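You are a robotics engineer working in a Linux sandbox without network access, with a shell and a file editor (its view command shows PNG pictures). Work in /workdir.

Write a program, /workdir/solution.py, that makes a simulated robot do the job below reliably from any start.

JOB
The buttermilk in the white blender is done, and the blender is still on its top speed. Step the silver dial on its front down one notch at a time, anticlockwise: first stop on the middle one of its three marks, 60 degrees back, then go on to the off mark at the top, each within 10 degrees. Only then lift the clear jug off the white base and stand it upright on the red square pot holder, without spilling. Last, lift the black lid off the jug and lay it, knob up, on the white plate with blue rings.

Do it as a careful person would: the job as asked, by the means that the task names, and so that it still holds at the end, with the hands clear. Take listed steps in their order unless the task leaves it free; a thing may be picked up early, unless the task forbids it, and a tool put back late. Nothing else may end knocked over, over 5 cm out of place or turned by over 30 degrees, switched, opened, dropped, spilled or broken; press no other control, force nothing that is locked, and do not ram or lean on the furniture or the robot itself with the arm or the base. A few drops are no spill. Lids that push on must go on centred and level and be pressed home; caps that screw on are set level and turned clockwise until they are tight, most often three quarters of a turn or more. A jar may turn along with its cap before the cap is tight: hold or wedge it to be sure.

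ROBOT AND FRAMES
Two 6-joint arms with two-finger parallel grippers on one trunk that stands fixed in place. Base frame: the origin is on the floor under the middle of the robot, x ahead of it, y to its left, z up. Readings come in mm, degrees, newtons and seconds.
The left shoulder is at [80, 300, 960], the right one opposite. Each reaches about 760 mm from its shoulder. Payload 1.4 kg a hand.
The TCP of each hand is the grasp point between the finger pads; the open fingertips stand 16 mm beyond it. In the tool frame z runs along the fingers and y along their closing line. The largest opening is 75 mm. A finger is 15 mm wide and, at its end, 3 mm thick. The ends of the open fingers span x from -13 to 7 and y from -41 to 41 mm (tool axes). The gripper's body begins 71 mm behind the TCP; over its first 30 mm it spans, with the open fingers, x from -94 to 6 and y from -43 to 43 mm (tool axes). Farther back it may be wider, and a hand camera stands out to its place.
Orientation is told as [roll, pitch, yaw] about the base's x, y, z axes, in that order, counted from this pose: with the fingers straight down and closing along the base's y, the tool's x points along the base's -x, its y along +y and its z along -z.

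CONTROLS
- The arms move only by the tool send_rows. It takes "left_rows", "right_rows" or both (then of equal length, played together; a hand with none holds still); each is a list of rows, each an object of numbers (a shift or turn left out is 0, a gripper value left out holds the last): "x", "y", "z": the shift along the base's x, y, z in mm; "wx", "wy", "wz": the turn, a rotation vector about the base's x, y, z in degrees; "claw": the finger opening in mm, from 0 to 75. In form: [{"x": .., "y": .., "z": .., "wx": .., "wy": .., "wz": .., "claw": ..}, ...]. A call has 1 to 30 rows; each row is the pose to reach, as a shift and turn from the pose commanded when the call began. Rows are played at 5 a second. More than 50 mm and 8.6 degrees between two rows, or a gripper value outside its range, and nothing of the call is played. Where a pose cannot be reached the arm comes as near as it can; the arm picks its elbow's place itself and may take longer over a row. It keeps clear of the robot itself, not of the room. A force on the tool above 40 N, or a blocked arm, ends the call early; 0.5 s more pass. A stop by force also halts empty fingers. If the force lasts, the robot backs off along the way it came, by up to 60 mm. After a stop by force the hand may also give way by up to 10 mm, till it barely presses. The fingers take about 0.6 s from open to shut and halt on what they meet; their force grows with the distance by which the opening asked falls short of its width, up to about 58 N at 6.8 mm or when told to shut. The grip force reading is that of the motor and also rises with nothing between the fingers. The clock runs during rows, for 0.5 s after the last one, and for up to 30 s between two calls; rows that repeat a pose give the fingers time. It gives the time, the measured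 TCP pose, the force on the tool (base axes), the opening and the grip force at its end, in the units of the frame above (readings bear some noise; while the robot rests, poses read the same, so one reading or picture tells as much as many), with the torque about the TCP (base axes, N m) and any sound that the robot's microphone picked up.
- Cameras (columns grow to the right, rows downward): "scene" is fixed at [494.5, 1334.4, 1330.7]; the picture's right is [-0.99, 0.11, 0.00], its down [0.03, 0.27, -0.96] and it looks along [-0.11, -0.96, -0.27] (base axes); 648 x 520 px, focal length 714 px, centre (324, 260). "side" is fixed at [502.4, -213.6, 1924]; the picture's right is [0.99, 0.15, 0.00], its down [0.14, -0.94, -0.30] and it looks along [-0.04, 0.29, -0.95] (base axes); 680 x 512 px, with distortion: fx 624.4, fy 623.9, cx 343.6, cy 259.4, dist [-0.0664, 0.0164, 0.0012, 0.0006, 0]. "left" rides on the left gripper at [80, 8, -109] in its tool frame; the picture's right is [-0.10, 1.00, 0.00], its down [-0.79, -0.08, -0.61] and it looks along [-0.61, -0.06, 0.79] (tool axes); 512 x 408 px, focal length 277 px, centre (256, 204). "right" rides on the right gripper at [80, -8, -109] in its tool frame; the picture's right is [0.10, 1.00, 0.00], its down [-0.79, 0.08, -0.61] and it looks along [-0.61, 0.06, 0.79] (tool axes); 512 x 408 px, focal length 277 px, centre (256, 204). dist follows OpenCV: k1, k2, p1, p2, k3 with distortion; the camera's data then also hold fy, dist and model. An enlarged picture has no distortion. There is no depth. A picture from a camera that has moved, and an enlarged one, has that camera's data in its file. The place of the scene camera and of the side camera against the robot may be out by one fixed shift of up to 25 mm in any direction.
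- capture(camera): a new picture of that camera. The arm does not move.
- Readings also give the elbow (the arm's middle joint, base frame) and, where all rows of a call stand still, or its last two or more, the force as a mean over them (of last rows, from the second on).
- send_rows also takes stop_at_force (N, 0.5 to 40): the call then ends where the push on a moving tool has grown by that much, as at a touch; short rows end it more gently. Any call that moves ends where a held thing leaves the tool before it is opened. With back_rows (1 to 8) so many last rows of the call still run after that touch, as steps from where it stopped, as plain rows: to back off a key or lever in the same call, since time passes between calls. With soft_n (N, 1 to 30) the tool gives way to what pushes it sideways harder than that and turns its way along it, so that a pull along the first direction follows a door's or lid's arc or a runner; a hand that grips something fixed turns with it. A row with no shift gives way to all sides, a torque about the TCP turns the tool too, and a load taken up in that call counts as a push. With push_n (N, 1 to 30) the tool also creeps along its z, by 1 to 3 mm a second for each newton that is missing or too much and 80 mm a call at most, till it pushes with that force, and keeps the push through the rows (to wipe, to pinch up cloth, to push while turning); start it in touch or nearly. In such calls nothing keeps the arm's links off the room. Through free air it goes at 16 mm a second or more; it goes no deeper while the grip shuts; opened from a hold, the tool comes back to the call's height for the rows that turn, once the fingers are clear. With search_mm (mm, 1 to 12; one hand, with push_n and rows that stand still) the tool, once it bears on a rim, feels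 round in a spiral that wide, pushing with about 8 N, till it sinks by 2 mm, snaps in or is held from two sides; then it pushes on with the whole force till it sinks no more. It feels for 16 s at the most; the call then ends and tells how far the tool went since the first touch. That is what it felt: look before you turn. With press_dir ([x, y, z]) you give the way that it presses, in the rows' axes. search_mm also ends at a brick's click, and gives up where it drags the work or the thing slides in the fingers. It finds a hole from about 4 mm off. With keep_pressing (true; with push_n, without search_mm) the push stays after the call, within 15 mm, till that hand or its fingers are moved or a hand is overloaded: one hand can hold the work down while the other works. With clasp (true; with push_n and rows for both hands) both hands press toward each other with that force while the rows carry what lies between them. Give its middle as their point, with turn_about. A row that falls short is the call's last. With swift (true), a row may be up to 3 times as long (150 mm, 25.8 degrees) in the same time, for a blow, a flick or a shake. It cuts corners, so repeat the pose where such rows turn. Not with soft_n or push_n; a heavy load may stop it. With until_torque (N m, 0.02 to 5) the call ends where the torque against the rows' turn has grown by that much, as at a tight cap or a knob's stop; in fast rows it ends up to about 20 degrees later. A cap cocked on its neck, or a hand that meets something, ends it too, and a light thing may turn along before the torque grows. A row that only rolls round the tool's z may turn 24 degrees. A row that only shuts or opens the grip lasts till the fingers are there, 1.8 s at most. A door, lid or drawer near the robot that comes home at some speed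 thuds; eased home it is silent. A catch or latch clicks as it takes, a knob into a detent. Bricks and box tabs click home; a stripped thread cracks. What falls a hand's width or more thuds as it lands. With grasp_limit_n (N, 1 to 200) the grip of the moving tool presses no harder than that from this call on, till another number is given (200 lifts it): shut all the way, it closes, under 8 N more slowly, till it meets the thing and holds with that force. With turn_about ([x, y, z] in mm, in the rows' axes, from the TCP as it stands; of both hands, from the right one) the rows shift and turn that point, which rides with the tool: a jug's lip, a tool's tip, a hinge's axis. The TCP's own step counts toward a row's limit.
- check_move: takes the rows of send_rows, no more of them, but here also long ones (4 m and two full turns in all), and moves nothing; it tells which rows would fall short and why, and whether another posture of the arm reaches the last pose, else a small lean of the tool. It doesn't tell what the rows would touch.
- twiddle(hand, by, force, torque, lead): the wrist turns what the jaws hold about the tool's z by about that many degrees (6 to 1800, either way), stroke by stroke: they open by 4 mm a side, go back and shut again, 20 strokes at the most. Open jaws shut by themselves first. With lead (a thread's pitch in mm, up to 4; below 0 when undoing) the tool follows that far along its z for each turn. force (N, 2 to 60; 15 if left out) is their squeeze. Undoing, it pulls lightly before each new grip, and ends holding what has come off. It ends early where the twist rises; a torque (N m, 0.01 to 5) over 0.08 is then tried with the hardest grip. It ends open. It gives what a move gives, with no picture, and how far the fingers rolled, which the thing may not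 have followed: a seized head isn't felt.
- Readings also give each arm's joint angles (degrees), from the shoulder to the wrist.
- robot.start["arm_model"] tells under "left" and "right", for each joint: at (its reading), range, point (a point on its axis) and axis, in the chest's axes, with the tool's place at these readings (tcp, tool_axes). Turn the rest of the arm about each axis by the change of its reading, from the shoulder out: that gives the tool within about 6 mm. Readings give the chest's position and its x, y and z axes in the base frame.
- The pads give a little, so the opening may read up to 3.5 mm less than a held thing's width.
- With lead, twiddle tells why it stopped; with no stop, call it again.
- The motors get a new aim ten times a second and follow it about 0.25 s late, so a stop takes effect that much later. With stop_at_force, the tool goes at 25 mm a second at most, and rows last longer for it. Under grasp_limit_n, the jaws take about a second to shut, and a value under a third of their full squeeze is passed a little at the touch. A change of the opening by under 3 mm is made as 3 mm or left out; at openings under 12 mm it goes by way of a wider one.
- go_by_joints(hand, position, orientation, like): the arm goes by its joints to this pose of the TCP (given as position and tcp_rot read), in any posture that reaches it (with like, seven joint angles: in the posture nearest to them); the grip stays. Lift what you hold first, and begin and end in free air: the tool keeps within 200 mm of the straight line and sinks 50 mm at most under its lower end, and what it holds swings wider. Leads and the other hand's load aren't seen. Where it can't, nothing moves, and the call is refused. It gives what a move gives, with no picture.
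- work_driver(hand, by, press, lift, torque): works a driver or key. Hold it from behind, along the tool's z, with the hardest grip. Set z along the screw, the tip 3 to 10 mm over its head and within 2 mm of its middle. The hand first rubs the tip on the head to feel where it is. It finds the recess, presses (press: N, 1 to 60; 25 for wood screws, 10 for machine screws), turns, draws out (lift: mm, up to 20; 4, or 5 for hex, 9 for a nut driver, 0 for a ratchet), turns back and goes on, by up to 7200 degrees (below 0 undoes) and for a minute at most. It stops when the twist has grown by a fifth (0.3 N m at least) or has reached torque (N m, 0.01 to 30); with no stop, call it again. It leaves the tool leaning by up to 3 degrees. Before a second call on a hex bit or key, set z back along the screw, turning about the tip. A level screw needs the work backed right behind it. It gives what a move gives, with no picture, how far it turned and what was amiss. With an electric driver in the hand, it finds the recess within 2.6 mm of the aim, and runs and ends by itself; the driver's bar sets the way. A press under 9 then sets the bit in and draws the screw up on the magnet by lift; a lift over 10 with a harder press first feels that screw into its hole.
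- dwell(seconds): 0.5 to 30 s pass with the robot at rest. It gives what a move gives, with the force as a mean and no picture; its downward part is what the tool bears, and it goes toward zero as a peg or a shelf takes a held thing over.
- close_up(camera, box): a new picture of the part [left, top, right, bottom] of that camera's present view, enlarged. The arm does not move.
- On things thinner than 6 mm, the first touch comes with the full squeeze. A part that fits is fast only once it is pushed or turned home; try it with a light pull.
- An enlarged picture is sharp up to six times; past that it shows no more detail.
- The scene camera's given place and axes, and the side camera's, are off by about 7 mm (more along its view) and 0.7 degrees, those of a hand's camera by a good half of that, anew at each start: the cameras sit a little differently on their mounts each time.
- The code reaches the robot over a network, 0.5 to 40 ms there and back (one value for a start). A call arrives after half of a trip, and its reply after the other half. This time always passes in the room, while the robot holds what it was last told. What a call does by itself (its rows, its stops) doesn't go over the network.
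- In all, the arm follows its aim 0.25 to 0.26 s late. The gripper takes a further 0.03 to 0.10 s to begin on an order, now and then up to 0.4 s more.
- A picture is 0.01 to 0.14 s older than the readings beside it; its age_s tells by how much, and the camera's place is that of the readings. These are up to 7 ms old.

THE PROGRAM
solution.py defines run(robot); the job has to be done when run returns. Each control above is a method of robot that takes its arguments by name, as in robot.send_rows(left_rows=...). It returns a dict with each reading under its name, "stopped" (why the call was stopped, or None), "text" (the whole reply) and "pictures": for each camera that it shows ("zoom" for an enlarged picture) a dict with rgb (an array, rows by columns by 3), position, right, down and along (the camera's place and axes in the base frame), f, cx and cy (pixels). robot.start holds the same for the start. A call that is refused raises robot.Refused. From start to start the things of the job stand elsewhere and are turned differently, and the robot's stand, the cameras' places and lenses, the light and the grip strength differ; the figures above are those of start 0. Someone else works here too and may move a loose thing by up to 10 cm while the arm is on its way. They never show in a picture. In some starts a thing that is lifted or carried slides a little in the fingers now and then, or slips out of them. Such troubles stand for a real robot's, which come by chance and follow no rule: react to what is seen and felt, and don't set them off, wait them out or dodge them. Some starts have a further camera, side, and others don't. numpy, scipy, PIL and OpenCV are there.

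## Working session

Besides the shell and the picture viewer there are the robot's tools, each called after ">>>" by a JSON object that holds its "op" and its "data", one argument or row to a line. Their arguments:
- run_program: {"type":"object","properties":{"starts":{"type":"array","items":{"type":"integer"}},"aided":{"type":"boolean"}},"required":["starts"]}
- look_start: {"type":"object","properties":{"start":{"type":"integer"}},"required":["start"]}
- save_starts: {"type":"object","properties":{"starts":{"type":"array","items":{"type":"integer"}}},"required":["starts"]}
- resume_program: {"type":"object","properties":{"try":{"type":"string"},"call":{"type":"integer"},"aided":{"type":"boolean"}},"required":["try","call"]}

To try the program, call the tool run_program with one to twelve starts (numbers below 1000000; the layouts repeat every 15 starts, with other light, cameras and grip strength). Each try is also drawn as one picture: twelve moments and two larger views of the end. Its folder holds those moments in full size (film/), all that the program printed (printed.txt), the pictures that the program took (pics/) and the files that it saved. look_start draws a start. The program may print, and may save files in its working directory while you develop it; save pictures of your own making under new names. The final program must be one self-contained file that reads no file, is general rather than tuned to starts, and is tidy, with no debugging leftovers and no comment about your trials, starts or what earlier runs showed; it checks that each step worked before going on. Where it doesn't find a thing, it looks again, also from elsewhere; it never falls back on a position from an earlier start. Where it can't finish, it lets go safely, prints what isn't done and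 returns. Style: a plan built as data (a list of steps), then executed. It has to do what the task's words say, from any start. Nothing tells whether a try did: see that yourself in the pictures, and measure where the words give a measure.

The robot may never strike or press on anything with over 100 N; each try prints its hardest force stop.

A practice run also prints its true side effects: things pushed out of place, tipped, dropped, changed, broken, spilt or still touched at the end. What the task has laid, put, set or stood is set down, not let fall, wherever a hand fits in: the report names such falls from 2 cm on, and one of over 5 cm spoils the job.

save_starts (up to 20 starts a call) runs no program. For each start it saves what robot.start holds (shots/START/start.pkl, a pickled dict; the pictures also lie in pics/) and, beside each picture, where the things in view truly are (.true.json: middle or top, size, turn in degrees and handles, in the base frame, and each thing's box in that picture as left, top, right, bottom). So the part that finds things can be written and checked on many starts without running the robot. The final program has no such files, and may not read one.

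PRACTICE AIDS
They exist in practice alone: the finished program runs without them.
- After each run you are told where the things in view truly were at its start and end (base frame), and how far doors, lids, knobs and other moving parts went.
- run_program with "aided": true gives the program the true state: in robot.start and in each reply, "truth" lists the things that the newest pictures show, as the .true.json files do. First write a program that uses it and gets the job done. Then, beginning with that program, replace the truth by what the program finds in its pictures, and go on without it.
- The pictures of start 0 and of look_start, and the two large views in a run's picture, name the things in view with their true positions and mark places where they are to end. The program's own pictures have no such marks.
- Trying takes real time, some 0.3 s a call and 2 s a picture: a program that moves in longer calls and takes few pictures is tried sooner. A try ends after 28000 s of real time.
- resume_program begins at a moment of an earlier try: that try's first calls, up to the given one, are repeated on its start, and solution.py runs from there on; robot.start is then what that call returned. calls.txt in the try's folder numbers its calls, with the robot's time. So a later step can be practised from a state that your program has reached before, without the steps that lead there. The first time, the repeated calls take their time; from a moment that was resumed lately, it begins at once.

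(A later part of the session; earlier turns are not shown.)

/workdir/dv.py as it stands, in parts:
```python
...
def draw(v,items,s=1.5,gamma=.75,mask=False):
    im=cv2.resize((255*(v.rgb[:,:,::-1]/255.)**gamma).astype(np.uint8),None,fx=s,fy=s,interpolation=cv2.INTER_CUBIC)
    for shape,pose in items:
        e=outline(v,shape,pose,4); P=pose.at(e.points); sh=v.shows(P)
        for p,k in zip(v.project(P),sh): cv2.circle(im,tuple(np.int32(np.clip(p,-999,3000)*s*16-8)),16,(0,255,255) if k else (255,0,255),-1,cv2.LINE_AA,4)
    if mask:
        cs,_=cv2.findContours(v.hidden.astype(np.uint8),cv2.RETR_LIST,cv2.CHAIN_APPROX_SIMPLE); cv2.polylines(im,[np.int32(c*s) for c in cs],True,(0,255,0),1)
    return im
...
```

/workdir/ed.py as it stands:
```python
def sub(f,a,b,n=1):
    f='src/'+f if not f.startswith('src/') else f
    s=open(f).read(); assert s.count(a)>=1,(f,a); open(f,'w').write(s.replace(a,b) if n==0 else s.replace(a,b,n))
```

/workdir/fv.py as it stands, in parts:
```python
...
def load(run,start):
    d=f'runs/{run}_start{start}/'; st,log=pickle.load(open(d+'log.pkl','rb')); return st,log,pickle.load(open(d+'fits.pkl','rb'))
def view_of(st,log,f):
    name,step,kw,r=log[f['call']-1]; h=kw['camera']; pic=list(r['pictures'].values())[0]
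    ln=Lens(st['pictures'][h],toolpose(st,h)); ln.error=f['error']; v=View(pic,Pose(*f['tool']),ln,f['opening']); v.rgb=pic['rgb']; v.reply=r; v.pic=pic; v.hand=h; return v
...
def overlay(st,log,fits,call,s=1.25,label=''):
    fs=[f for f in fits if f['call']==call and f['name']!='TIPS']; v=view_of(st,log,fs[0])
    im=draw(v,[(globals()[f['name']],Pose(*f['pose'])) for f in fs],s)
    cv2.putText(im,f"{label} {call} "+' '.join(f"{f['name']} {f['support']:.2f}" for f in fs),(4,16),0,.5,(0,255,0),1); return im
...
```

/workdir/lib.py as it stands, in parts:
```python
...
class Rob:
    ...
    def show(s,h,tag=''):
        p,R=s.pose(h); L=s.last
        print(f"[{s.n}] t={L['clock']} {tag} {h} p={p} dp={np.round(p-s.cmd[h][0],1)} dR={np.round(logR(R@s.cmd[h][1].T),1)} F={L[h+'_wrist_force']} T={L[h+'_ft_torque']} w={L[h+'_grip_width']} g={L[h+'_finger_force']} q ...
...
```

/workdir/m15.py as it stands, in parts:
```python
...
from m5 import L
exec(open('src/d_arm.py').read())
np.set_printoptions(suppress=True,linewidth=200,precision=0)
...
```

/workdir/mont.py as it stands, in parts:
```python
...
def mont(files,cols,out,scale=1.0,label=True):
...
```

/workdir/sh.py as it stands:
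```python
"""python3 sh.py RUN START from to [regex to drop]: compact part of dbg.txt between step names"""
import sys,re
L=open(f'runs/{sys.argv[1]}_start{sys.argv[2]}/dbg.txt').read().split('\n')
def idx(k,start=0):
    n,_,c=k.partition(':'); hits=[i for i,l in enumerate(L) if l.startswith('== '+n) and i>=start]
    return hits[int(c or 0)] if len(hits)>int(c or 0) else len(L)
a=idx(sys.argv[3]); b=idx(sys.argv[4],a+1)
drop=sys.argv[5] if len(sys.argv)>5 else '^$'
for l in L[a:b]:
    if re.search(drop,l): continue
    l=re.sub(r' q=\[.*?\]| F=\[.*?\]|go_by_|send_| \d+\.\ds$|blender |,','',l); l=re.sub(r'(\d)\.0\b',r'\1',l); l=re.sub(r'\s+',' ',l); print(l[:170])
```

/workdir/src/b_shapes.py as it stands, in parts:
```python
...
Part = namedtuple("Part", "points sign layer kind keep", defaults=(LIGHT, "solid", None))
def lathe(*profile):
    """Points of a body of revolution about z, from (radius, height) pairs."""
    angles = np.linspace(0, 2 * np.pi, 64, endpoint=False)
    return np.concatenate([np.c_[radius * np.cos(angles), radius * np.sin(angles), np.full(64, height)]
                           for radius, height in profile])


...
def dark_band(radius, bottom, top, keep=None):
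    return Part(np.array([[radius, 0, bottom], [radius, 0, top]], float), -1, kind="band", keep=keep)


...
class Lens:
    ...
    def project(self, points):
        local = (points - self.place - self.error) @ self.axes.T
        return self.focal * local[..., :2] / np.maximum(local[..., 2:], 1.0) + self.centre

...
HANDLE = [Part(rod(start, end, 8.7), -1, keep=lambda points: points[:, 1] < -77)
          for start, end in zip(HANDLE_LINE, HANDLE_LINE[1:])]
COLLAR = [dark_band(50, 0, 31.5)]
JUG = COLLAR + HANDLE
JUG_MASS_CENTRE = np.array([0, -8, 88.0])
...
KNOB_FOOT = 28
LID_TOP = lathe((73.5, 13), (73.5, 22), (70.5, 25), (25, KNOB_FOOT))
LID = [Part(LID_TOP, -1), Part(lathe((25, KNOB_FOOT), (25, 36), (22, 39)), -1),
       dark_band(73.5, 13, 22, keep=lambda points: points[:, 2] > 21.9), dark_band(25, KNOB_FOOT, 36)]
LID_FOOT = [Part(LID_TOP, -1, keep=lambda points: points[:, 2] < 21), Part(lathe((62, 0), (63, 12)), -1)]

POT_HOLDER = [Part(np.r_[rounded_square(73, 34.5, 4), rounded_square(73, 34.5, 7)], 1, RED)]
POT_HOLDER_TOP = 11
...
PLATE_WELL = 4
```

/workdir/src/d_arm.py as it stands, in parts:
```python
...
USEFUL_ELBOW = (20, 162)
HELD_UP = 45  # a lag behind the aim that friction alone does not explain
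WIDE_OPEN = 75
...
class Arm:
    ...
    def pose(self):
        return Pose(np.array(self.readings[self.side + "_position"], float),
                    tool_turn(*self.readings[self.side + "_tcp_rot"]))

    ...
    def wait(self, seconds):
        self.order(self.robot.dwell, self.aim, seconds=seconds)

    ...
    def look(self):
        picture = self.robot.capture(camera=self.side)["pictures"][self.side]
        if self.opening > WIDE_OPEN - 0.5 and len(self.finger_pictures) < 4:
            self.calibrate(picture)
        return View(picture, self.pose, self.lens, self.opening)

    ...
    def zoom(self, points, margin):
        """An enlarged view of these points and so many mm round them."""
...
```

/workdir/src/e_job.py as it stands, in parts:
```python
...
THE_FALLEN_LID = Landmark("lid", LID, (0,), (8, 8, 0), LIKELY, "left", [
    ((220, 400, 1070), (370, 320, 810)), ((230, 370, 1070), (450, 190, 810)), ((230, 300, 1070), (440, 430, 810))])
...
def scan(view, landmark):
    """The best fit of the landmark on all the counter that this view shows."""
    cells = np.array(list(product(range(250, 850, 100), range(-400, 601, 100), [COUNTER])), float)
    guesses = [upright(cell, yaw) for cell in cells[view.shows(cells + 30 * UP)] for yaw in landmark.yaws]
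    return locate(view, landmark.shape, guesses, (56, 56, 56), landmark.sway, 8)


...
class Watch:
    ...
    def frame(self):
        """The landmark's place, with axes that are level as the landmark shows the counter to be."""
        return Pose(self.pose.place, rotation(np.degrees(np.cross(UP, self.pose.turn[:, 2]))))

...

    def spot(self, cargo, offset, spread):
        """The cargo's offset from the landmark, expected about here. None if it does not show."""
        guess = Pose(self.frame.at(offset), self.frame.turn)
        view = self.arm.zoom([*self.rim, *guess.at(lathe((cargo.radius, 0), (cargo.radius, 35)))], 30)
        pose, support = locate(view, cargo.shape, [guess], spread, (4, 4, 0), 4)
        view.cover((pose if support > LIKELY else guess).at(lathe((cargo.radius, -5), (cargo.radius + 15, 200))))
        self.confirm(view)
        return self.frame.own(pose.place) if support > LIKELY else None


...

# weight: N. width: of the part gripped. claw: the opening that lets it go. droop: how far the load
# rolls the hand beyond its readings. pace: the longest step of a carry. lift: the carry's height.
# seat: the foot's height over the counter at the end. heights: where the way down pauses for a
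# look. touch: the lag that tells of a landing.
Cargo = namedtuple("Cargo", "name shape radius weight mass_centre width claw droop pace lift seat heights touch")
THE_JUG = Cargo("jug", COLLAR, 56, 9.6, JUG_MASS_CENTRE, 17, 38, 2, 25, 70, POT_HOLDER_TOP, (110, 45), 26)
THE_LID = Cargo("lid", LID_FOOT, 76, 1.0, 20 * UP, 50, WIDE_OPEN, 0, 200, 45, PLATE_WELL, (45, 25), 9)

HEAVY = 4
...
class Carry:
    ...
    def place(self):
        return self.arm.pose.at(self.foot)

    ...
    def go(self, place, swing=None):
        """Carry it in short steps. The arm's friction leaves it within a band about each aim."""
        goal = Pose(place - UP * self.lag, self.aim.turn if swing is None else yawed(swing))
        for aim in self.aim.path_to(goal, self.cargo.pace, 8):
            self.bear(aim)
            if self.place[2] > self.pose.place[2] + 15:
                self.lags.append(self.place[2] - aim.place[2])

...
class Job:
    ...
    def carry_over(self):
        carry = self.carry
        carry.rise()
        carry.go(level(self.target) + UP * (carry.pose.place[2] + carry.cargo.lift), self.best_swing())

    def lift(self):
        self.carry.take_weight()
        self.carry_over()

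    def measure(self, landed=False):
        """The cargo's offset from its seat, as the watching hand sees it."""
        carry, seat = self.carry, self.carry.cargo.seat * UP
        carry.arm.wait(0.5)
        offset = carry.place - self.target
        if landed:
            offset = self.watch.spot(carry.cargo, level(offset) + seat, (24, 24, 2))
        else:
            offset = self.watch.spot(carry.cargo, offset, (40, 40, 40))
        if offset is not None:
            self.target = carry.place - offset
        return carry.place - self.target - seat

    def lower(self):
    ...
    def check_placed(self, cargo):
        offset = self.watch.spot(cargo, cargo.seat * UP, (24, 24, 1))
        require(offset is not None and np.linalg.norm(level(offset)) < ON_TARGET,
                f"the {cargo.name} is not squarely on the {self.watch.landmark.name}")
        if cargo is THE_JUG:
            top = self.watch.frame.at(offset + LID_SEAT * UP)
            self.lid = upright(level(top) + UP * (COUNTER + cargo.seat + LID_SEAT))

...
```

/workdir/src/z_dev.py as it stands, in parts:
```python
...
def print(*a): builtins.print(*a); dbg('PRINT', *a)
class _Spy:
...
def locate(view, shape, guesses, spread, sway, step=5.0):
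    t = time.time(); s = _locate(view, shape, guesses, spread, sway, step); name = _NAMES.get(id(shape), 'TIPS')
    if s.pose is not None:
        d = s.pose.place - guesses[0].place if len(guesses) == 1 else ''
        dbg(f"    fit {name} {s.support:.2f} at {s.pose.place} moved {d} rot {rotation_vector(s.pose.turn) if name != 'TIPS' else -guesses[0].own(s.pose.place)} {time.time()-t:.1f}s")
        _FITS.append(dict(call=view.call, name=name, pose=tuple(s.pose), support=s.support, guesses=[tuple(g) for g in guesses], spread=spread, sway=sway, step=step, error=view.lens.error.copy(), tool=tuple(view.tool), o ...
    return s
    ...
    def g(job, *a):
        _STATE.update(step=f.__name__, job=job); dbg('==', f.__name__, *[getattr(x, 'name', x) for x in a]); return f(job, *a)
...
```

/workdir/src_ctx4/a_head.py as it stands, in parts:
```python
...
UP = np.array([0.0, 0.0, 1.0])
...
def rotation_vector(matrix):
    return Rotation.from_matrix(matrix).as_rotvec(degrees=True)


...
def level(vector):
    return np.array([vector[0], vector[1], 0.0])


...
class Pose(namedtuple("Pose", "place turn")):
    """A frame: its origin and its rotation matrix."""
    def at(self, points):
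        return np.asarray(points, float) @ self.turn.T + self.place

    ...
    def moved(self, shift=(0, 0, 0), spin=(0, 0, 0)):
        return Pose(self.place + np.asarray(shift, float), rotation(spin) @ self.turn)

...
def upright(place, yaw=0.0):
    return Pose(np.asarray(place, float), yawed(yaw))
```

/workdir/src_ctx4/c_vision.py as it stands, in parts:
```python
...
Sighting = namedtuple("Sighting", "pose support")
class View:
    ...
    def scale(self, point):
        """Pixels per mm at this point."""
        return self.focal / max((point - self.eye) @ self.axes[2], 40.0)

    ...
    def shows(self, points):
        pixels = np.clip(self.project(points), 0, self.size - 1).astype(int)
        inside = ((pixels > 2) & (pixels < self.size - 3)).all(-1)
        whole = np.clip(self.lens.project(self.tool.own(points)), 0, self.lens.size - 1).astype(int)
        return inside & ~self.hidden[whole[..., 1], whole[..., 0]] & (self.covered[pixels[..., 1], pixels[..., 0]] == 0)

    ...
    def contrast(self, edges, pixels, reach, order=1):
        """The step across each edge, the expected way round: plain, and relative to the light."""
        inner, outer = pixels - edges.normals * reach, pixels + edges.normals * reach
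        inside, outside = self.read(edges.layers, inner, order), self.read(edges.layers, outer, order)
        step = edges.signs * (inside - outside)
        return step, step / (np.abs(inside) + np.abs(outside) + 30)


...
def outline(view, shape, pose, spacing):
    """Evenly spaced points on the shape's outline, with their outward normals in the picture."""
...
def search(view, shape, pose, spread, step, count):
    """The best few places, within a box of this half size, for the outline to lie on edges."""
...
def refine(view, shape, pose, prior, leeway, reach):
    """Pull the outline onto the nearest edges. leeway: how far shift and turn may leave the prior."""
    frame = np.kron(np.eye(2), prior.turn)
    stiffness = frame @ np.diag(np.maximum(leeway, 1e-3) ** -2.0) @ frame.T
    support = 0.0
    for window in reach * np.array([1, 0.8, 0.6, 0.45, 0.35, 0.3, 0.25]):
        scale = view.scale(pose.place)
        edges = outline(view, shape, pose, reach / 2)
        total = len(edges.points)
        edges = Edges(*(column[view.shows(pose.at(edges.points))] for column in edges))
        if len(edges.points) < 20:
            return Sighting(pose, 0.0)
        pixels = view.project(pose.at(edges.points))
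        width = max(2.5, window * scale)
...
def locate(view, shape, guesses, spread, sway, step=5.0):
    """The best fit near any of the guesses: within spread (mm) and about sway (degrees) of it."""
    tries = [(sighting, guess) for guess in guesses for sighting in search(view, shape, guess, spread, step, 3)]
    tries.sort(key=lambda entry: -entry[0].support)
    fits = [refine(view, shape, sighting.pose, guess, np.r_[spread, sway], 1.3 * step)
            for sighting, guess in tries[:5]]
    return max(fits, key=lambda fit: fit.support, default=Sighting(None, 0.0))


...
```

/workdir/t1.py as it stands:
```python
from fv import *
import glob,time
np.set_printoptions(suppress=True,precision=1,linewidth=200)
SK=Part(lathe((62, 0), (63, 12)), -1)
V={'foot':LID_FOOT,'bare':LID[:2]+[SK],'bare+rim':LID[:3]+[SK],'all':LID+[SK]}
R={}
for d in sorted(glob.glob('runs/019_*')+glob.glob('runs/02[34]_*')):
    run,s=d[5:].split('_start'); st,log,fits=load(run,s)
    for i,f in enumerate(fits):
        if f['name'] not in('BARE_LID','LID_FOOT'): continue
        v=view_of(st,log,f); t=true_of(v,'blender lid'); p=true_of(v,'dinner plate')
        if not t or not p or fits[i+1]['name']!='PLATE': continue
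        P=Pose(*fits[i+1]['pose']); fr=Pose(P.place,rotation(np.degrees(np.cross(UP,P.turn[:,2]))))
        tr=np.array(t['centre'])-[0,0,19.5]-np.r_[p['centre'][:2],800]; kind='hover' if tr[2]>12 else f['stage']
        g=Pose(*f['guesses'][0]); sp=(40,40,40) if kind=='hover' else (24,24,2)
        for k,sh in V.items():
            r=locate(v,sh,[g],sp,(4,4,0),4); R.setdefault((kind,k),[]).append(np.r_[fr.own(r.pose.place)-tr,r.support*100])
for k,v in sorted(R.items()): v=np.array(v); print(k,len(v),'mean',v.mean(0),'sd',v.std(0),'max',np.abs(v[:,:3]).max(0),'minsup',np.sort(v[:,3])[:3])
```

```bash
cd /workdir; sed -i "s/^V=.*/TOP=Part(LID_TOP,-1,keep=lambda p:p[:,2]>21); V={'top':[TOP,LID[1]],'top+rim':[TOP]+LID[1:3],'top+both':[TOP]+LID[1:],'lid':LID[:2],'lid+rim':LID[:3],'lid+both':LID}/" t1.py; python3 t1.py
```

```text
('check_placed', 'lid') 20 mean [-0.  -9.4  2.3 89.7] sd [0.7 1.6 0.5 3. ] max [ 1.4 11.2  3.2] minsup [82.7 82.7 84.3]
('check_placed', 'lid+both') 20 mean [-0.2 -3.3  1.2 71.4] sd [0.5 6.4 0.9 2.9] max [ 1.2 15.4  2.8] minsup [66.7 67.4 68.1]
('check_placed', 'lid+rim') 20 mean [-0.4 -5.2  1.3 76. ] sd [0.8 7.4 1.  5.1] max [ 2.  14.4  3.2] minsup [63.8 69.7 70.2]
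('check_placed', 'top') 20 mean [-0.1 -0.7  0.3 97.8] sd [0.4 0.8 0.4 4. ] max [0.8 2.2 0.9] minsup [85.7 87.8 94.9]
('check_placed', 'top+both') 20 mean [ 0.2  2.5 -0.3 80. ] sd [0.5 2.4 0.6 3.5] max [1.2 7.1 1.6] minsup [71.5 73.7 74.6]
('check_placed', 'top+rim') 20 mean [ 0.4  3.8 -0.7 88.4] sd [0.5 1.1 0.4 3.3] max [1.4 6.  1.3] minsup [79.2 82.1 83.2]
('hover', 'lid') 39 mean [ 1.5  5.7 -0.4 54.1] sd [11.3 16.1 12.6 10.3] max [45.4 49.2 48.3] minsup [34.2 35.5 36.2]
('hover', 'lid+both') 39 mean [ 0.2  2.  -1.2 52.9] sd [1.2 7.4 3.9 7.2] max [ 3.8 25.7 14.1] minsup [37.8 42.2 43.1]
('hover', 'lid+rim') 39 mean [ 0.2  3.1 -1.2 50.4] sd [0.6 4.5 2.  7.6] max [ 1.9 15.   5.5] minsup [37.5 39.7 40.6]
('hover', 'top') 39 mean [13.3 -4.7 -5.8 50.1] sd [23.6 20.9 21.3 12.1] max [44.4 65.6 47.9] minsup [34.3 34.3 34.3]
('hover', 'top+both') 39 mean [ 0.9 15.8 -6.2 57.1] sd [1.7 9.  4.6 8. ] max [ 5.2 42.6 21.7] minsup [44.1 44.5 44.9]
('hover', 'top+rim') 39 mean [ 0.6 15.4 -4.5 59. ] sd [ 2.   7.2  7.  11. ] max [ 7.  36.1 33.6] minsup [34.6 36.6 36.7]
('set_down', 'lid') 21 mean [ 0.5 -8.1  1.6 75.7] sd [0.7 6.  2.1 5.4] max [ 2.  21.   6.6] minsup [61.6 63.2 65.4]
('set_down', 'lid+both') 21 mean [ 0.1 -3.6  0.6 62.1] sd [0.8 6.9 1.9 2.3] max [ 2.1 19.8  5.6] minsup [58.6 58.7 59.3]
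('set_down', 'lid+rim') 21 mean [ 0.  -5.8  0.5 67.4] sd [1.  7.7 1.9 4.5] max [ 3.  21.3  5.4] minsup [57.3 61.7 64.3]
('set_down', 'top') 21 mean [ 0.3 -0.4 -0.2 78.1] sd [0.5 3.1 1.  2.8] max [1.2 8.7 2.7] minsup [70.4 73.5 75.5]
('set_down', 'top+both') 21 mean [ 0.6  2.  -0.6 68. ] sd [0.6 5.3 1.9 4.9] max [ 1.7 11.3  4.4] minsup [53.5 61.  61.7]
('set_down', 'top+rim') 21 mean [ 0.5  1.9 -0.8 74.6] sd [0.9 8.6 2.4 6.4] max [ 2.  22.2  5.8] minsup [57.  64.4 65.5]
```

```bash
cd /workdir; cat > t1.py <<'E'
from fv import *
import glob,time
np.set_printoptions(suppress=True,precision=2,linewidth=200)
for d in sorted(glob.glob('runs/019_start22')+glob.glob('runs/02[34]_*')):
    run,s=d[5:].split('_start'); st,log,fits=load(run,s); o=[]
    for f in [f for f in fits if f['name']=='LID' and f['spread'][0]>30]:
        v=view_of(st,log,f); g=Pose(*f['guesses'][0]); g=upright(np.r_[g.place[:2],1004]); r=locate(v,LID,[g],(40,)*3,(5,5,0),4)
        others=[refine(v,LID,c.pose,g,np.r_[40,40,40,5,5,0],5.2) for c in search(v,LID,g,(40,)*3,4,10)]
        o+=['true %.2f'%r.support,'false %.2f'%max([q.support for q in others if np.linalg.norm(q.pose.place-r.pose.place)>12]+[0])]
    f=[f for f in fits if f['name']=='POT_HOLDER'][0]; r=scan(view_of(st,log,f),THE_FALLEN_LID)
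    print(run,s,*o,'scan %.2f'%r.support,r.pose.place.round())
E
python3 t1.py
```

```text
019 22 true 0.79 false 0.52 true 0.24 false 0.34 true 0.23 false 0.28 scan 0.47 [ 560. -292.  830.]
023 22 true 0.79 false 0.52 scan 0.45 [ 552. -270.  840.]
023 24 true 0.78 false 0.45 scan 0.34 [407. 160. 731.]
023 25 true 0.68 false 0.52 true 0.59 false 0.52 scan 0.41 [ 441. -101.  862.]
023 26 true 0.79 false 0.43 scan 0.44 [ 488. -409.  763.]
023 27 true 0.76 false 0.37 scan 0.43 [476. -68. 804.]
023 28 true 0.77 false 0.43 scan 0.34 [418.  58. 853.]
023 29 true 0.80 false 0.49 scan 0.39 [436. -81. 826.]
023 30 true 0.76 false 0.41 scan 0.43 [326. 141. 791.]
023 31 true 0.79 false 0.56 scan 0.40 [405. 165. 753.]
023 33 true 0.78 false 0.36 scan 0.50 [ 813. -326.  849.]
024 25 true 0.57 false 0.55 scan 0.41 [ 460. -144.  843.]
024 31 true 0.81 false 0.48 scan 0.38 [458.  85. 862.]
024 35 true 0.78 false 0.45 scan 0.45 [ 500. -115.  844.]
024 36 true 0.76 false 0.50 scan 0.40 [ 515. -388.  789.]
024 37 true 0.78 false 0.55 scan 0.49 [ 529. -402.  765.]
024 38 true 0.78 false 0.49 scan 0.42 [454. -98. 836.]
```

```bash
cd /workdir; cat > t1.py <<'E'
from fv import *
ims=[]
for run,s,i in (('024',25,0),('024',25,1),('024',37,0)):
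    st,log,fits=load(run,s); f=[f for f in fits if f['name']=='LID'][i]; v=view_of(st,log,f); P=Pose(*f['pose']); S=3.2 if i==0 else 2.4
    im=cv2.resize((255*(v.rgb[:,:,::-1]/255.)**.6).astype(np.uint8),None,fx=S,fy=S,interpolation=cv2.INTER_CUBIC); raw=im.copy()
    e=outline(v,LID,P,2.6); px=v.project(P.at(e.points)); sc=v.scale(P.place)
    off=np.linspace(-1.5,1.5,13); stp,stg=np.mean([v.contrast(e,px+off[:,None,None]*e.normals,max(1,g*sc)) for g in (.4,1,2)],0)
    for p,k,sh in zip(px,stg.max(0),v.shows(P.at(e.points))): cv2.circle(im,tuple(np.int32(p*S*16-8)),24,(255,0,255) if not sh else (0,255,0) if k>.06 else (0,0,255),-1,cv2.LINE_AA,4)
    c=(v.project(P.at([0,0,20]))*S).astype(int)
    ims+=[np.pad(x,((200,200),(320,320),(0,0)))[c[1]+20:c[1]+380,c[0]:c[0]+640].copy() for x in (raw,im)]
mont(ims,2,'v/a.png',1)
E
python3 t1.py
```

```text
(no output)
```

View /workdir/v/a.png

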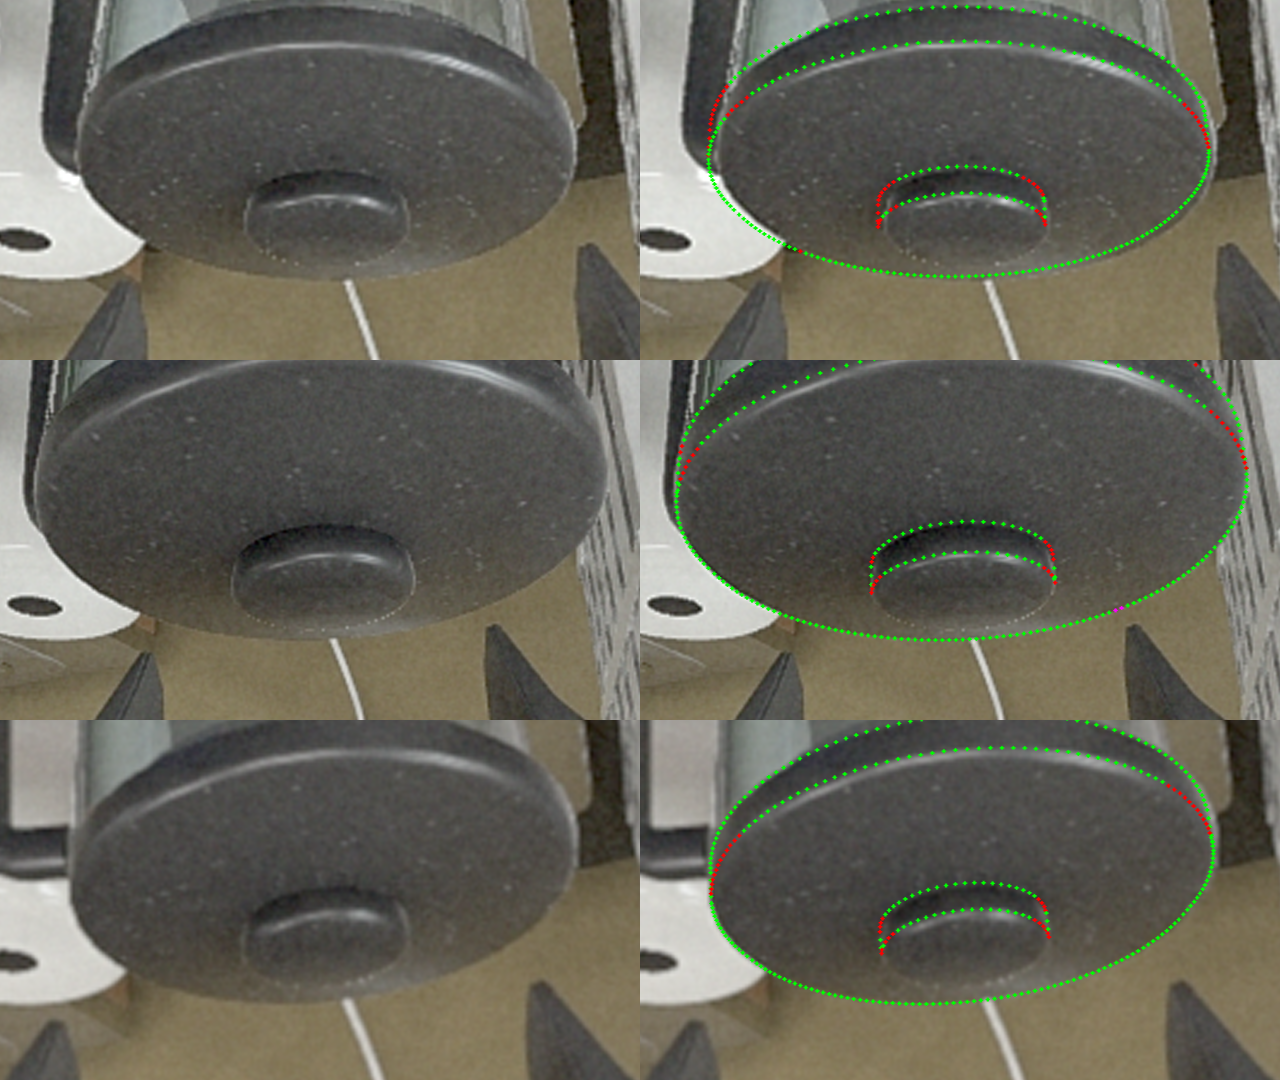

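```bash
cd /workdir; cat > t1.py <<'E'
from fv import *
import glob,time
np.set_printoptions(suppress=True,precision=1,linewidth=200)
for run,s in (('016',10),('023',25),('024',25),('019',23),('024',37),('023',33)):
    st,log,fits=load(run,s)
    for f in [f for f in fits if f['name']=='LID' and f['spread'][0]>30]:
        v=view_of(st,log,f); g=Pose(*f['guesses'][0]); g=upright(np.r_[g.place[:2],1004]); r=locate(v,LID,[g],(40,)*3,(5,5,0),4)
        o=[run,s,'%.2f'%r.support,r.pose.place,rotation_vector(r.pose.turn)[:2]]
        gs=[g.moved(spin=sp) for sp in ((0,0,0),(4,0,0),(-4,0,0),(0,4,0),(0,-4,0))]
        r2=locate(v,LID,gs,(40,)*3,(4,4,0),4); o+=['| tilts %.2f'%r2.support,r2.pose.place-r.pose.place,rotation_vector(r2.pose.turn)[:2]]
        r2=locate(v,LID,[r.pose],(12,)*3,(4,4,0),2); o+=['| again %.2f'%r2.support,r2.pose.place-r.pose.place,rotation_vector(r2.pose.turn)[:2]]
        r2=locate(v,LID,[r.pose],(12,)*3,(4,4,0),3); o+=['| again3 %.2f'%r2.support]
        print(*o)
E
python3 t1.py
```

```text
016 10 0.65 [ 535.3  166.7 1033.6] [ 2.  -3.9] | tilts 0.73 [ 7.4 -4.5 -4.1] [ 1.1 -5.5] | again 0.72 [ 7.3 -4.2 -3.9] [ 1.3 -5.6] | again3 0.71
016 10 0.30 [ 523.1  166.1 1031.3] [ 0.4 -0.3] | tilts 0.32 [-0.3  0.3  1.5] [-0.8  3.4] | again 0.30 [ 8.3 -6.  -3.4] [ 0.8 -0.9] | again3 0.31
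016 10 0.30 [ 526.   166.5 1030. ] [-0.4 -1. ] | tilts 0.35 [-3.5 -0.  -3.8] [-1.6 -5.9] | again 0.32 [ 4.8 -5.8 -1.7] [ 0.3 -0.9] | again3 0.32
023 25 0.68 [ 550.8  149.2 1032.3] [ 0.7 -4.3] | tilts 0.75 [ 6.2  0.1 -2.8] [ 1.3 -5.5] | again 0.76 [ 5.9  0.1 -2.7] [ 1.3 -5.5] | again3 0.76
023 25 0.59 [ 550.5  149.1 1032.5] [-0. -3.] | tilts 0.81 [ 9.1  0.8 -2.6] [ 1.1 -5.5] | again 0.80 [ 8.6  0.9 -2.4] [ 1.1 -5.4] | again3 0.80
024 25 0.57 [ 551.4  151.6 1028.3] [ 0.6 -3.8] | tilts 0.79 [ 4.3  0.7 -0.6] [ 1.2 -5.4] | again 0.79 [ 4.3  0.7 -0.6] [ 1.2 -5.3] | again3 0.80
019 23 0.71 [ 476.5  175.6 1002.7] [-0.5 -1. ] | tilts 0.71 [-0.  0.  0.] [-0.5 -1. ] | again 0.70 [-0.  0.  0.] [-0.6 -1. ] | again3 0.69
024 37 0.78 [ 570.7  136.5 1017.6] [-1.6 -2. ] | tilts 0.79 [ 0.1 -0.  -0. ] [-1.6 -2. ] | again 0.79 [ 0.2 -0.1 -0.1] [-1.6 -2. ] | again3 0.80
023 33 0.78 [536.1  82.4 983.6] [5.3 2.6] | tilts 0.79 [ 0.1  0.  -0.1] [5.3 2.6] | again 0.78 [ 0.   0.2 -0. ] [5.4 2.6] | again3 0.78
```

```bash
cd /workdir; python3 - <<'E'
from ed import sub
sub('c_vision.py','''    fits = [refine(view, shape, sighting.pose, guess, np.r_[spread, sway], 1.3 * step)
            for sighting, guess in tries[:5]]
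    return max(fits, key=lambda fit: fit.support, default=Sighting(None, 0.0))
''','''    best = Sighting(None, 0.0)
    for fit, guess in tries[:5]:
        for _ in range(2):
            fit = refine(view, shape, fit.pose, guess, np.r_[spread, sway], 1.3 * step)
        if best.pose is None or fit.support > best.support:
            best = fit
    return best
''')
E
python3 t1.py | cut -c1-75
```

```text
016 10 0.66 [ 535.8  166.7 1033.6] [ 2.2 -4.2] | tilts 0.65 [ 3.8 -2.5 -2.2
016 10 0.29 [ 523.2  166.2 1031. ] [ 0.2 -0.4] | tilts 0.30 [-2.  -0.2  2.7
016 10 0.29 [ 525.7  166.3 1030. ] [-0.4 -0.8] | tilts 0.34 [-2.2 -0.2 -3.9
023 25 0.75 [ 553.8  149.4 1030.7] [ 1.3 -4.8] | tilts 0.76 [ 2.6 -0.  -0.9
023 25 0.80 [ 559.3  149.8 1029.9] [ 1.1 -5.4] | tilts 0.81 [0.1 0.1 0.1] [
024 25 0.78 [ 555.4  152.3 1027.8] [ 1.3 -5.3] | tilts 0.79 [ 0.2 -0.1 -0.1
019 23 0.71 [ 476.5  175.7 1002.7] [-0.5 -1. ] | tilts 0.71 [-0. -0.  0.] [
024 37 0.78 [ 570.7  136.5 1017.7] [-1.6 -2. ] | tilts 0.79 [ 0.1 -0.  -0. 
023 33 0.78 [535.8  82.6 983.8] [5.4 2.6] | tilts 0.78 [ 0.1 -0.1 -0.1] [5.
```

```bash
cd /workdir; python3 - <<'E'
from ed import sub
sub('c_vision.py','''    best = Sighting(None, 0.0)
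    for fit, guess in tries[:5]:
        for _ in range(2):
            fit = refine(view, shape, fit.pose, guess, np.r_[spread, sway], 1.3 * step)
        if best.pose is None or fit.support > best.support:
            best = fit
    return best
''','''    fits = [refine(view, shape, sighting.pose, guess, np.r_[spread, sway], 1.3 * step)
            for sighting, guess in tries[:5]]
    return max(fits, key=lambda fit: fit.support, default=Sighting(None, 0.0))
''')
sub('c_vision.py','reach * np.array([1, 0.8, 0.6, 0.45, 0.35, 0.3, 0.25])','reach * np.linspace(1, 0.25, 14)')
sub('b_shapes.py','''LID_TOP = lathe((73.5, 13), (73.5, 22), (70.5, 25), (25, KNOB_FOOT))
LID = [Part(LID_TOP, -1), Part(lathe((25, KNOB_FOOT), (25, 36), (22, 39)), -1),
       dark_band(73.5, 13, 22, keep=lambda points: points[:, 2] > 21.9), dark_band(25, KNOB_FOOT, 36)]
LID_FOOT = [Part(LID_TOP, -1, keep=lambda points: points[:, 2] < 21), Part(lathe((62, 0), (63, 12)), -1)]
''','''CAP = Part(lathe((73.5, 13), (73.5, 22), (70.5, 25), (25, KNOB_FOOT)), -1)
KNOB = Part(lathe((25, KNOB_FOOT), (25, 36), (22, 39)), -1)
LID = [CAP, KNOB, dark_band(73.5, 13, 22, keep=lambda points: points[:, 2] > 21.9), dark_band(25, KNOB_FOOT, 36)]
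# Over the plate only the lid's lower edge shows against white; on it, that edge is lost in shadow.
LID_FOOT = [CAP._replace(keep=lambda points: points[:, 2] < 21), Part(lathe((62, 0), (63, 12)), -1)]
LID_TOP = [CAP._replace(keep=lambda points: points[:, 2] > 21), KNOB]
''')
sub('e_job.py','''    def spot(self, cargo, offset, spread):
        """The cargo's offset from the landmark, expected about here. None if it does not show."""
        guess = Pose(self.frame.at(offset), self.frame.turn)
        view = self.arm.zoom([*self.rim, *guess.at(lathe((cargo.radius, 0), (cargo.radius, 35)))], 30)
        pose, support = locate(view, cargo.shape, [guess], spread, (4, 4, 0), 4)
''','''    def spot(self, cargo, offset, landed):
        """The cargo's offset from the landmark, expected about here. None if it does not show."""
        shape, spread = (cargo.standing, (24, 24, 2)) if landed else (cargo.hanging, (40, 40, 40))
        guess = Pose(self.frame.at(level(offset) + cargo.seat * UP if landed else offset), self.frame.turn)
        view = self.arm.zoom([*self.rim, *guess.at(lathe((cargo.radius, 0), (cargo.radius, 35)))], 30)
        pose, support = locate(view, shape, [guess], spread, (4, 4, 0), 4)
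''')
sub('e_job.py','''# weight: N. width: of the part gripped. claw: the opening that lets it go. droop: how far the load
# rolls the hand beyond its readings. pace: the longest step of a carry. lift: the carry's height.
# seat: the foot's height over the counter at the end. heights: where the way down pauses for a
# look. touch: the lag that tells of a landing.
Cargo = namedtuple("Cargo", "name shape radius weight mass_centre width claw droop pace lift seat heights touch")
THE_JUG = Cargo("jug", COLLAR, 56, 9.6, JUG_MASS_CENTRE, 17, 38, 2, 25, 70, POT_HOLDER_TOP, (110, 45), 26)
THE_LID = Cargo("lid", LID_FOOT, 76, 1.0, 20 * UP, 50, WIDE_OPEN, 0, 200, 45, PLATE_WELL, (45, 25), 9)
''','''Cargo = namedtuple("Cargo", [
    "name",
    "hanging", "standing", "radius",  # what the watching hand sees of it
    "weight", "mass_centre",          # in N, and in its own frame
    "width", "claw",                  # of the part gripped, and the opening that lets it go
    "droop",                          # how far its load rolls the hand beyond the readings
    "pace", "lift",                   # the longest step of its carry, and the carry's height
    "seat",                           # its foot's height over the counter at the end
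    "heights",                        # where its way down pauses for a look
    "touch"])                         # the lag that tells of its landing
THE_JUG = Cargo("jug", COLLAR, COLLAR, radius=56, weight=9.6, mass_centre=JUG_MASS_CENTRE, width=17, claw=38,
                droop=2, pace=25, lift=70, seat=POT_HOLDER_TOP, heights=(110, 45), touch=26)
THE_LID = Cargo("lid", LID_FOOT, LID_TOP, radius=76, weight=1.0, mass_centre=20 * UP, width=50, claw=WIDE_OPEN,
                droop=0, pace=200, lift=45, seat=PLATE_WELL, heights=(45, 25), touch=9)
''')
sub('e_job.py','''        carry, seat = self.carry, self.carry.cargo.seat * UP
        carry.arm.wait(0.5)
        offset = carry.place - self.target
        if landed:
            offset = self.watch.spot(carry.cargo, level(offset) + seat, (24, 24, 2))
        else:
            offset = self.watch.spot(carry.cargo, offset, (40, 40, 40))
        if offset is not None:
            self.target = carry.place - offset
        return carry.place - self.target - seat
''','''        carry = self.carry
        carry.arm.wait(0.5)
        offset = self.watch.spot(carry.cargo, carry.place - self.target, landed)
        if offset is not None:
            self.target = carry.place - offset
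        return carry.place - self.target - carry.cargo.seat * UP
''')
sub('e_job.py','self.watch.spot(cargo, cargo.seat * UP, (24, 24, 1))','self.watch.spot(cargo, np.zeros(3), landed=True)')
sub('d_arm.py','HELD_UP = 45','HELD_UP = 35')
E
python3 t1.py | cut -c1-75; cat > t2.py <<'E'
from fv import *
import glob,collections
R=collections.defaultdict(list)
for d in sorted(glob.glob('runs/024_*')):
    run,s=d[5:].split('_start'); st,log,fits=load(run,s)
    for f in fits:
        if f['name']=='TIPS' or len(f['guesses'])>3: continue
        v=view_of(st,log,f)
        if f['name'] in('PLATE','POT_HOLDER') and f['stage']!='watch_over': continue
        r=locate(v,globals()[f['name']],[Pose(*g) for g in f['guesses']],f['spread'],f['sway'],f['step'])
        R[f['name'],f['spread']].append([r.support-f['support'],np.linalg.norm(r.pose.place-f['pose'][0]),r.support])
for k,v in R.items(): v=np.array(v); print(k,len(v),'dsup min/mean',v[:,0].min().round(2),v[:,0].mean().round(2),'move max',v[:,1].max().round(1),'min',v[:,2].min().round(2))
E
python3 t2.py
```

```text
016 10 0.67 [ 535.7  166.7 1033.7] [ 2.2 -4.2] | tilts 0.68 [ 6.1 -3.6 -3.5
016 10 0.30 [ 523.2  166.2 1031. ] [ 0.2 -0.4] | tilts 0.30 [-2.  -0.2  2.7
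016 10 0.31 [ 525.   166.3 1030.3] [-0.3 -0.7] | tilts 0.34 [-1.5 -0.2 -4.2
023 25 0.74 [ 556.   149.5 1029.9] [ 1.4 -5.3] | tilts 0.76 [ 0.5 -0.1 -0.2
023 25 0.81 [ 559.3  149.9 1030. ] [ 1.2 -5.4] | tilts 0.81 [ 0.1 -0.  -0. 
024 25 0.78 [ 555.5  152.3 1027.7] [ 1.2 -5.3] | tilts 0.78 [ 0.2 -0.1 -0.1
019 23 0.70 [ 476.5  175.7 1002.7] [-0.5 -1. ] | tilts 0.71 [-0.  0.  0.] [
024 37 0.79 [ 570.7  136.5 1017.7] [-1.6 -2. ] | tilts 0.79 [ 0.1 -0.1 -0.1
023 33 0.78 [535.8  82.6 983.8] [5.4 2.6] | tilts 0.78 [ 0.1 -0.1 -0.1] [5.
('DISC', (24, 24, 24)) 36 dsup min/mean 0.0 0.0 move max 0.0 min 1.0
('POT_HOLDER', (24, 24, 24)) 6 dsup min/mean 0.0 0.0 move max 0.0 min 0.98
('JUG', (40, 40, 40)) 6 dsup min/mean -0.02 -0.0 move max 1.2 min 0.91
('JUG', (3, 14, 14)) 6 dsup min/mean -0.02 -0.01 move max 1.6 min 0.8
('HANDLE', (1, 6, 6)) 6 dsup min/mean -0.01 0.02 move max 5.9 min 0.7
('COLLAR', (40, 40, 40)) 12 dsup min/mean -0.07 -0.01 move max 10.1 min 0.78
('COLLAR', (24, 24, 2)) 6 dsup min/mean -0.01 0.0 move max 0.9 min 0.91
('COLLAR', (24, 24, 1)) 6 dsup min/mean 0.0 0.0 move max 0.8 min 0.91
('PLATE', (24, 24, 24)) 6 dsup min/mean 0.0 0.0 move max 0.1 min 1.0
('LID', (40, 40, 40)) 6 dsup min/mean -0.0 0.04 move max 4.1 min 0.76
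('LID', (15, 15, 15)) 6 dsup min/mean -0.02 -0.01 move max 0.5 min 0.81
('LID', (6, 6, 6)) 6 dsup min/mean -0.01 0.01 move max 0.8 min 0.84
('LID_FOOT', (40, 40, 40)) 15 dsup min/mean -0.02 -0.0 move max 1.5 min 0.9
('LID_FOOT', (24, 24, 2)) 7 dsup min/mean -0.03 0.01 move max 3.6 min 0.8
('LID_FOOT', (24, 24, 1)) 6 dsup min/mean 0.0 0.03 move max 5.9 min 0.9
```

```bash
cd /workdir; cat > t2.py <<'E'
from fv import *
import glob
np.set_printoptions(suppress=True,precision=1,linewidth=200)
ims=[]
for d in sorted(glob.glob('runs/024_*')):
    run,s=d[5:].split('_start'); st,log,fits=load(run,s)
    f=[f for f in fits if f['name']=='HANDLE'][0]; v=view_of(st,log,f); g=Pose(*f['guesses'][0])
    r=locate(v,HANDLE,[g],f['spread'],f['sway'],f['step']); r2=locate(v,JUG,[g],f['spread'],f['sway'],f['step'])
    print(s,'old',f['pose'][0]-g.place,'new',r.pose.place-g.place,'%.2f'%r.support,'with collar',r2.pose.place-g.place,'%.2f'%r2.support)
    ims.append(draw(v,[(JUG,r.pose)],1.5)[:480,230:768].copy())
mont(ims,3,'v/a.png',1)
E
python3 t2.py
```

```text
25 old [ 0.  -1.6 -2. ] new [ 0.1  0.2 -2.8] 0.90 with collar [-0.1 -1.3 -2.2] 0.85
31 old [-0.6  4.  -1.7] new [-0.6  2.8  0.6] 0.93 with collar [-0.5  3.9 -1.7] 0.90
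35 old [-0.4  0.9 -5.8] new [-0.   0.9  0.1] 0.70 with collar [0.7 0.7 1.2] 0.75
36 old [ 0.  -3.9 -2.1] new [-0.  -3.9 -2.1] 0.83 with collar [-0.  -3.9 -2.1] 0.83
37 old [-0.2  0.6 -0.4] new [-0.2  0.6 -0.3] 0.86 with collar [-0.3  0.6 -0.6] 0.86
38 old [-0.3  2.9 -2.5] new [-0.1  1.4 -0.6] 0.86 with collar [-0.1  1.4 -0.6] 0.86
```

View /workdir/v/a.png

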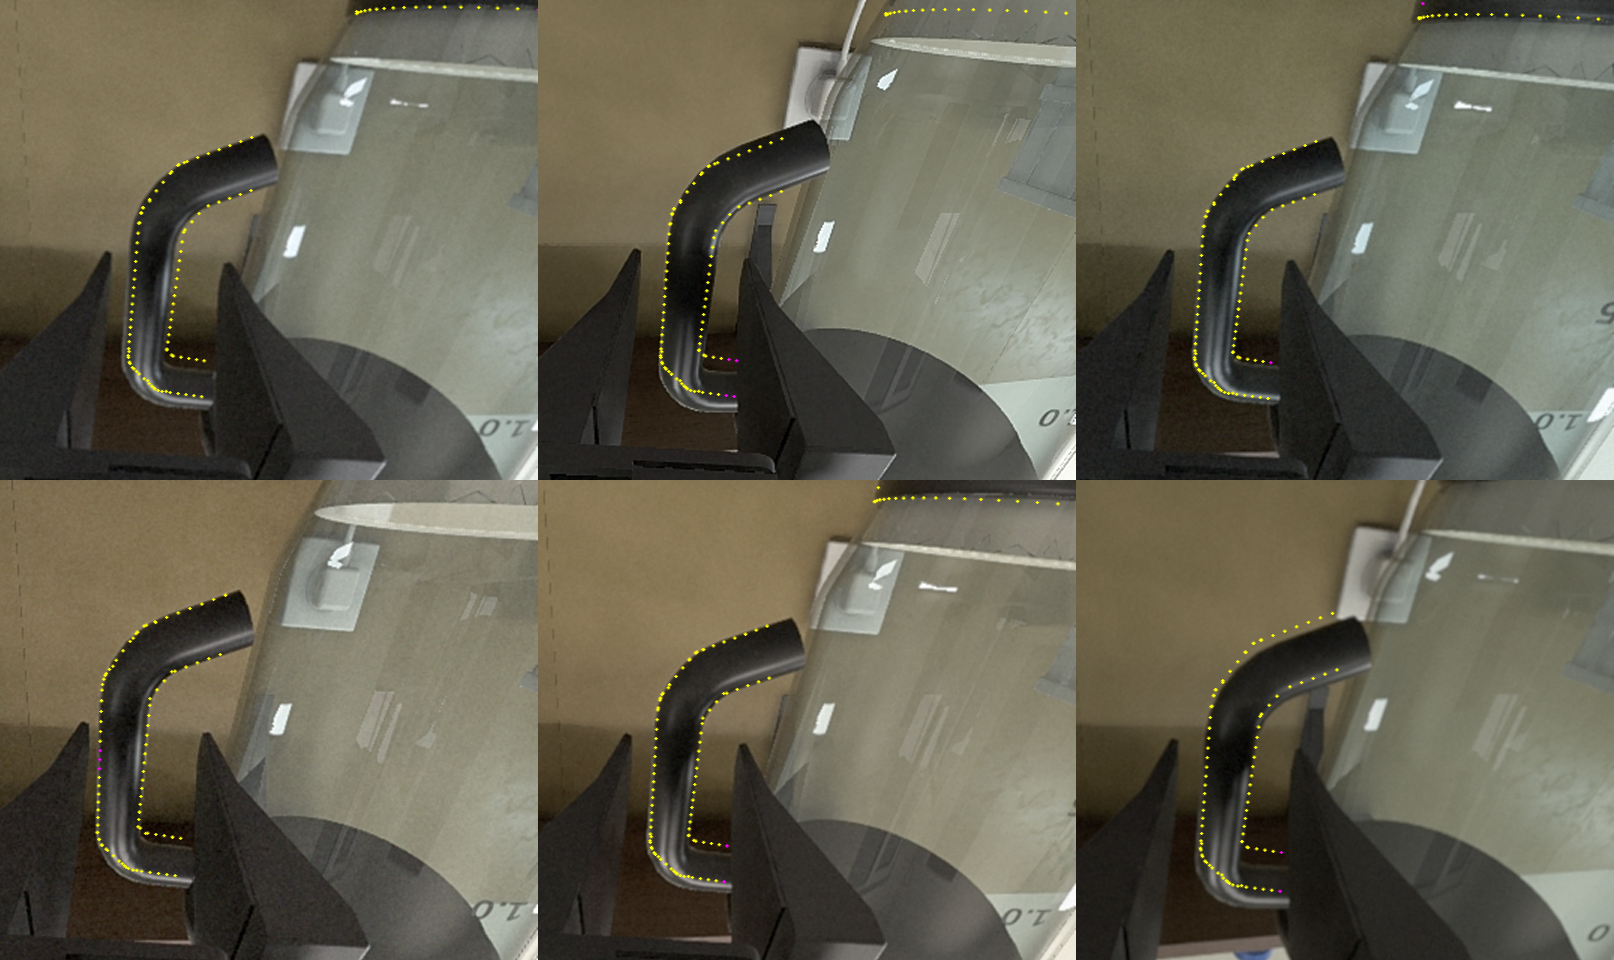

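```bash
cd /workdir; python3 sh.py 024 31 find_jug lift 'TRUE (pot|dinner|mixer|blender lid)' | cut -c1-150; cat > t2.py <<'E'
from fv import *
st,log,fits=load('024',31); ims=[overlay(st,log,fits,f['call'],1.0) for f in fits if f['name']=='JUG']
for i,(n,step,kw,r) in enumerate(log):
    if n=='capture' and step in('lift','set_down') and kw['camera']=='right' and len(ims)<5: im=(255*(r['pictures']['right']['rgb'][:,:,::-1]/255.)**.75).astype(np.uint8).copy(); cv2.putText(im,str(i+1),(4,16),0,.5,(0,255,0),1); ims.append(im)
ims.append(overlay(st,log,fits,[f['call'] for f in fits if f['name']=='COLLAR'][1],1.0))
mont(ims,3,'v/a.png',1)
E
python3 t2.py
```

```text
== find_jug
[50] t=67.6 rows right p=[554.2 -137.3 1066.7] r=[17.4 -70.6 -18.8] w=36.8 g=0.1
[51] t=67.6 capture right
 TRUE jug [720 -35 1053] tilt 0 yaw -90 z [950 1155] [[720 -118 1077]]
 fit JUG 0.91 at [722.6 -3.9 993.5] moved rot [ 5.4 -2.5 7.1]
== take_jug
[52] t=70.2 rows right p=[578.1 -136.3 1077.6] r=[25.6 -74.3 -23.5] w=36.8 g=0 to_go [88.2 6.5 18.1]
[53] t=71.4 rows right p=[610.8 -132.7 1083.1] r=[29.3 -78.4 -23.6] w=36.8 g=0.1 to_go [55.5 2.9 12.6]
[54] t=72.3 rows right p=[636.6 -131.2 1087.1] r=[44.5 -81.6 -35.5] w=36.8 g=0.1 to_go [29.7 1.4 8.6]
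[55] t=73.5 rows right p=[667 -129.6 1096.8] r=[70.1 -84.6 -57.9] w=36.8 g=0.1 to_go [-0.7 -0.2 -1.1]
 reached miss [0.7 0.2 1.1] lag [ 4.3 -0.3 -0.7]
[56] t=73.5 capture right
 TRUE jug [720 -35 1053] tilt 0 yaw -90 z [950 1155] [[720 -118 1077]]
 fit JUG 0.87 at [720.1 4.3 988.8] moved [-2.5 8.2 -4.6] rot [ 5.1 -2.7 6.7]
[57] t=74.6 rows right p=[678.5 -126 1099.2] r=[79.8 -85.2 -67.5] w=36.8 g=0 to_go [18.8 9.3 -5.9]
[58] t=75.3 rows right p=[687.6 -122.5 1095.7] r=[74.4 -85.1 -62.5] w=36.8 g=0.1 to_go [ 9.7 5.8 -2.4]
[59] t=76 rows right p=[697.9 -117.9 1094.2] r=[70 -85 -58] w=36.8 g=0 to_go [-0.6 1.2 -0.9]
[60] t=76.7 rows right p=[697.7 -116.7 1094.5] r=[70.3 -85 -58.3] w=36.8 g=0.1 to_go [-0.4 0. -1.2]
 reached miss [ 0.4 -0. 1.2] lag [ 1.6 3.1 -7.6]
[61] t=76.7 capture right
 TRUE jug [720 -35 1053] tilt 0 yaw -90 z [950 1155] [[720 -118 1077]]
 fit HANDLE 0.92 at [719.6 8.3 987.1] moved [-0.6 4. -1.7] rot [ 5.1 -2.7 6.7]
[62] t=77.8 rows right p=[703.6 -114 1091.2] r=[68.8 -85 -56.8] w=36.8 g=0.1 to_go [27.9 5.3 2.2]
[63] t=78.5 rows right p=[710.2 -113.3 1093.9] r=[72.6 -85 -60.6] w=36.8 g=0.1 to_go [21.3 4.6 -0.5]
[64] t=79.2 rows right p=[718.5 -111 1094.7] r=[76.5 -85.1 -64.5] w=36.8 g=0.1 to_go [13. 2.3 -1.3]
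[65] t=80 rows right p=[724.8 -109.8 1093.2] r=[69.6 -85 -57.7] w=36.8 g=0 to_go [6.7 1.1 0.2]
[66] t=80.7 rows right p=[731.9 -108.6 1094.8] r=[70.9 -85 -59.1] w=36.8 g=0 to_go [-0.4 -0.1 -1.4]
 reached miss [0.4 0.1 1.4] lag [ 2.6 0.2 -6.2]
[67] t=81.8 rows right p=[732 -109.7 1094] r=[62.9 -85.8 -51.1] w=16.8 g=59
```

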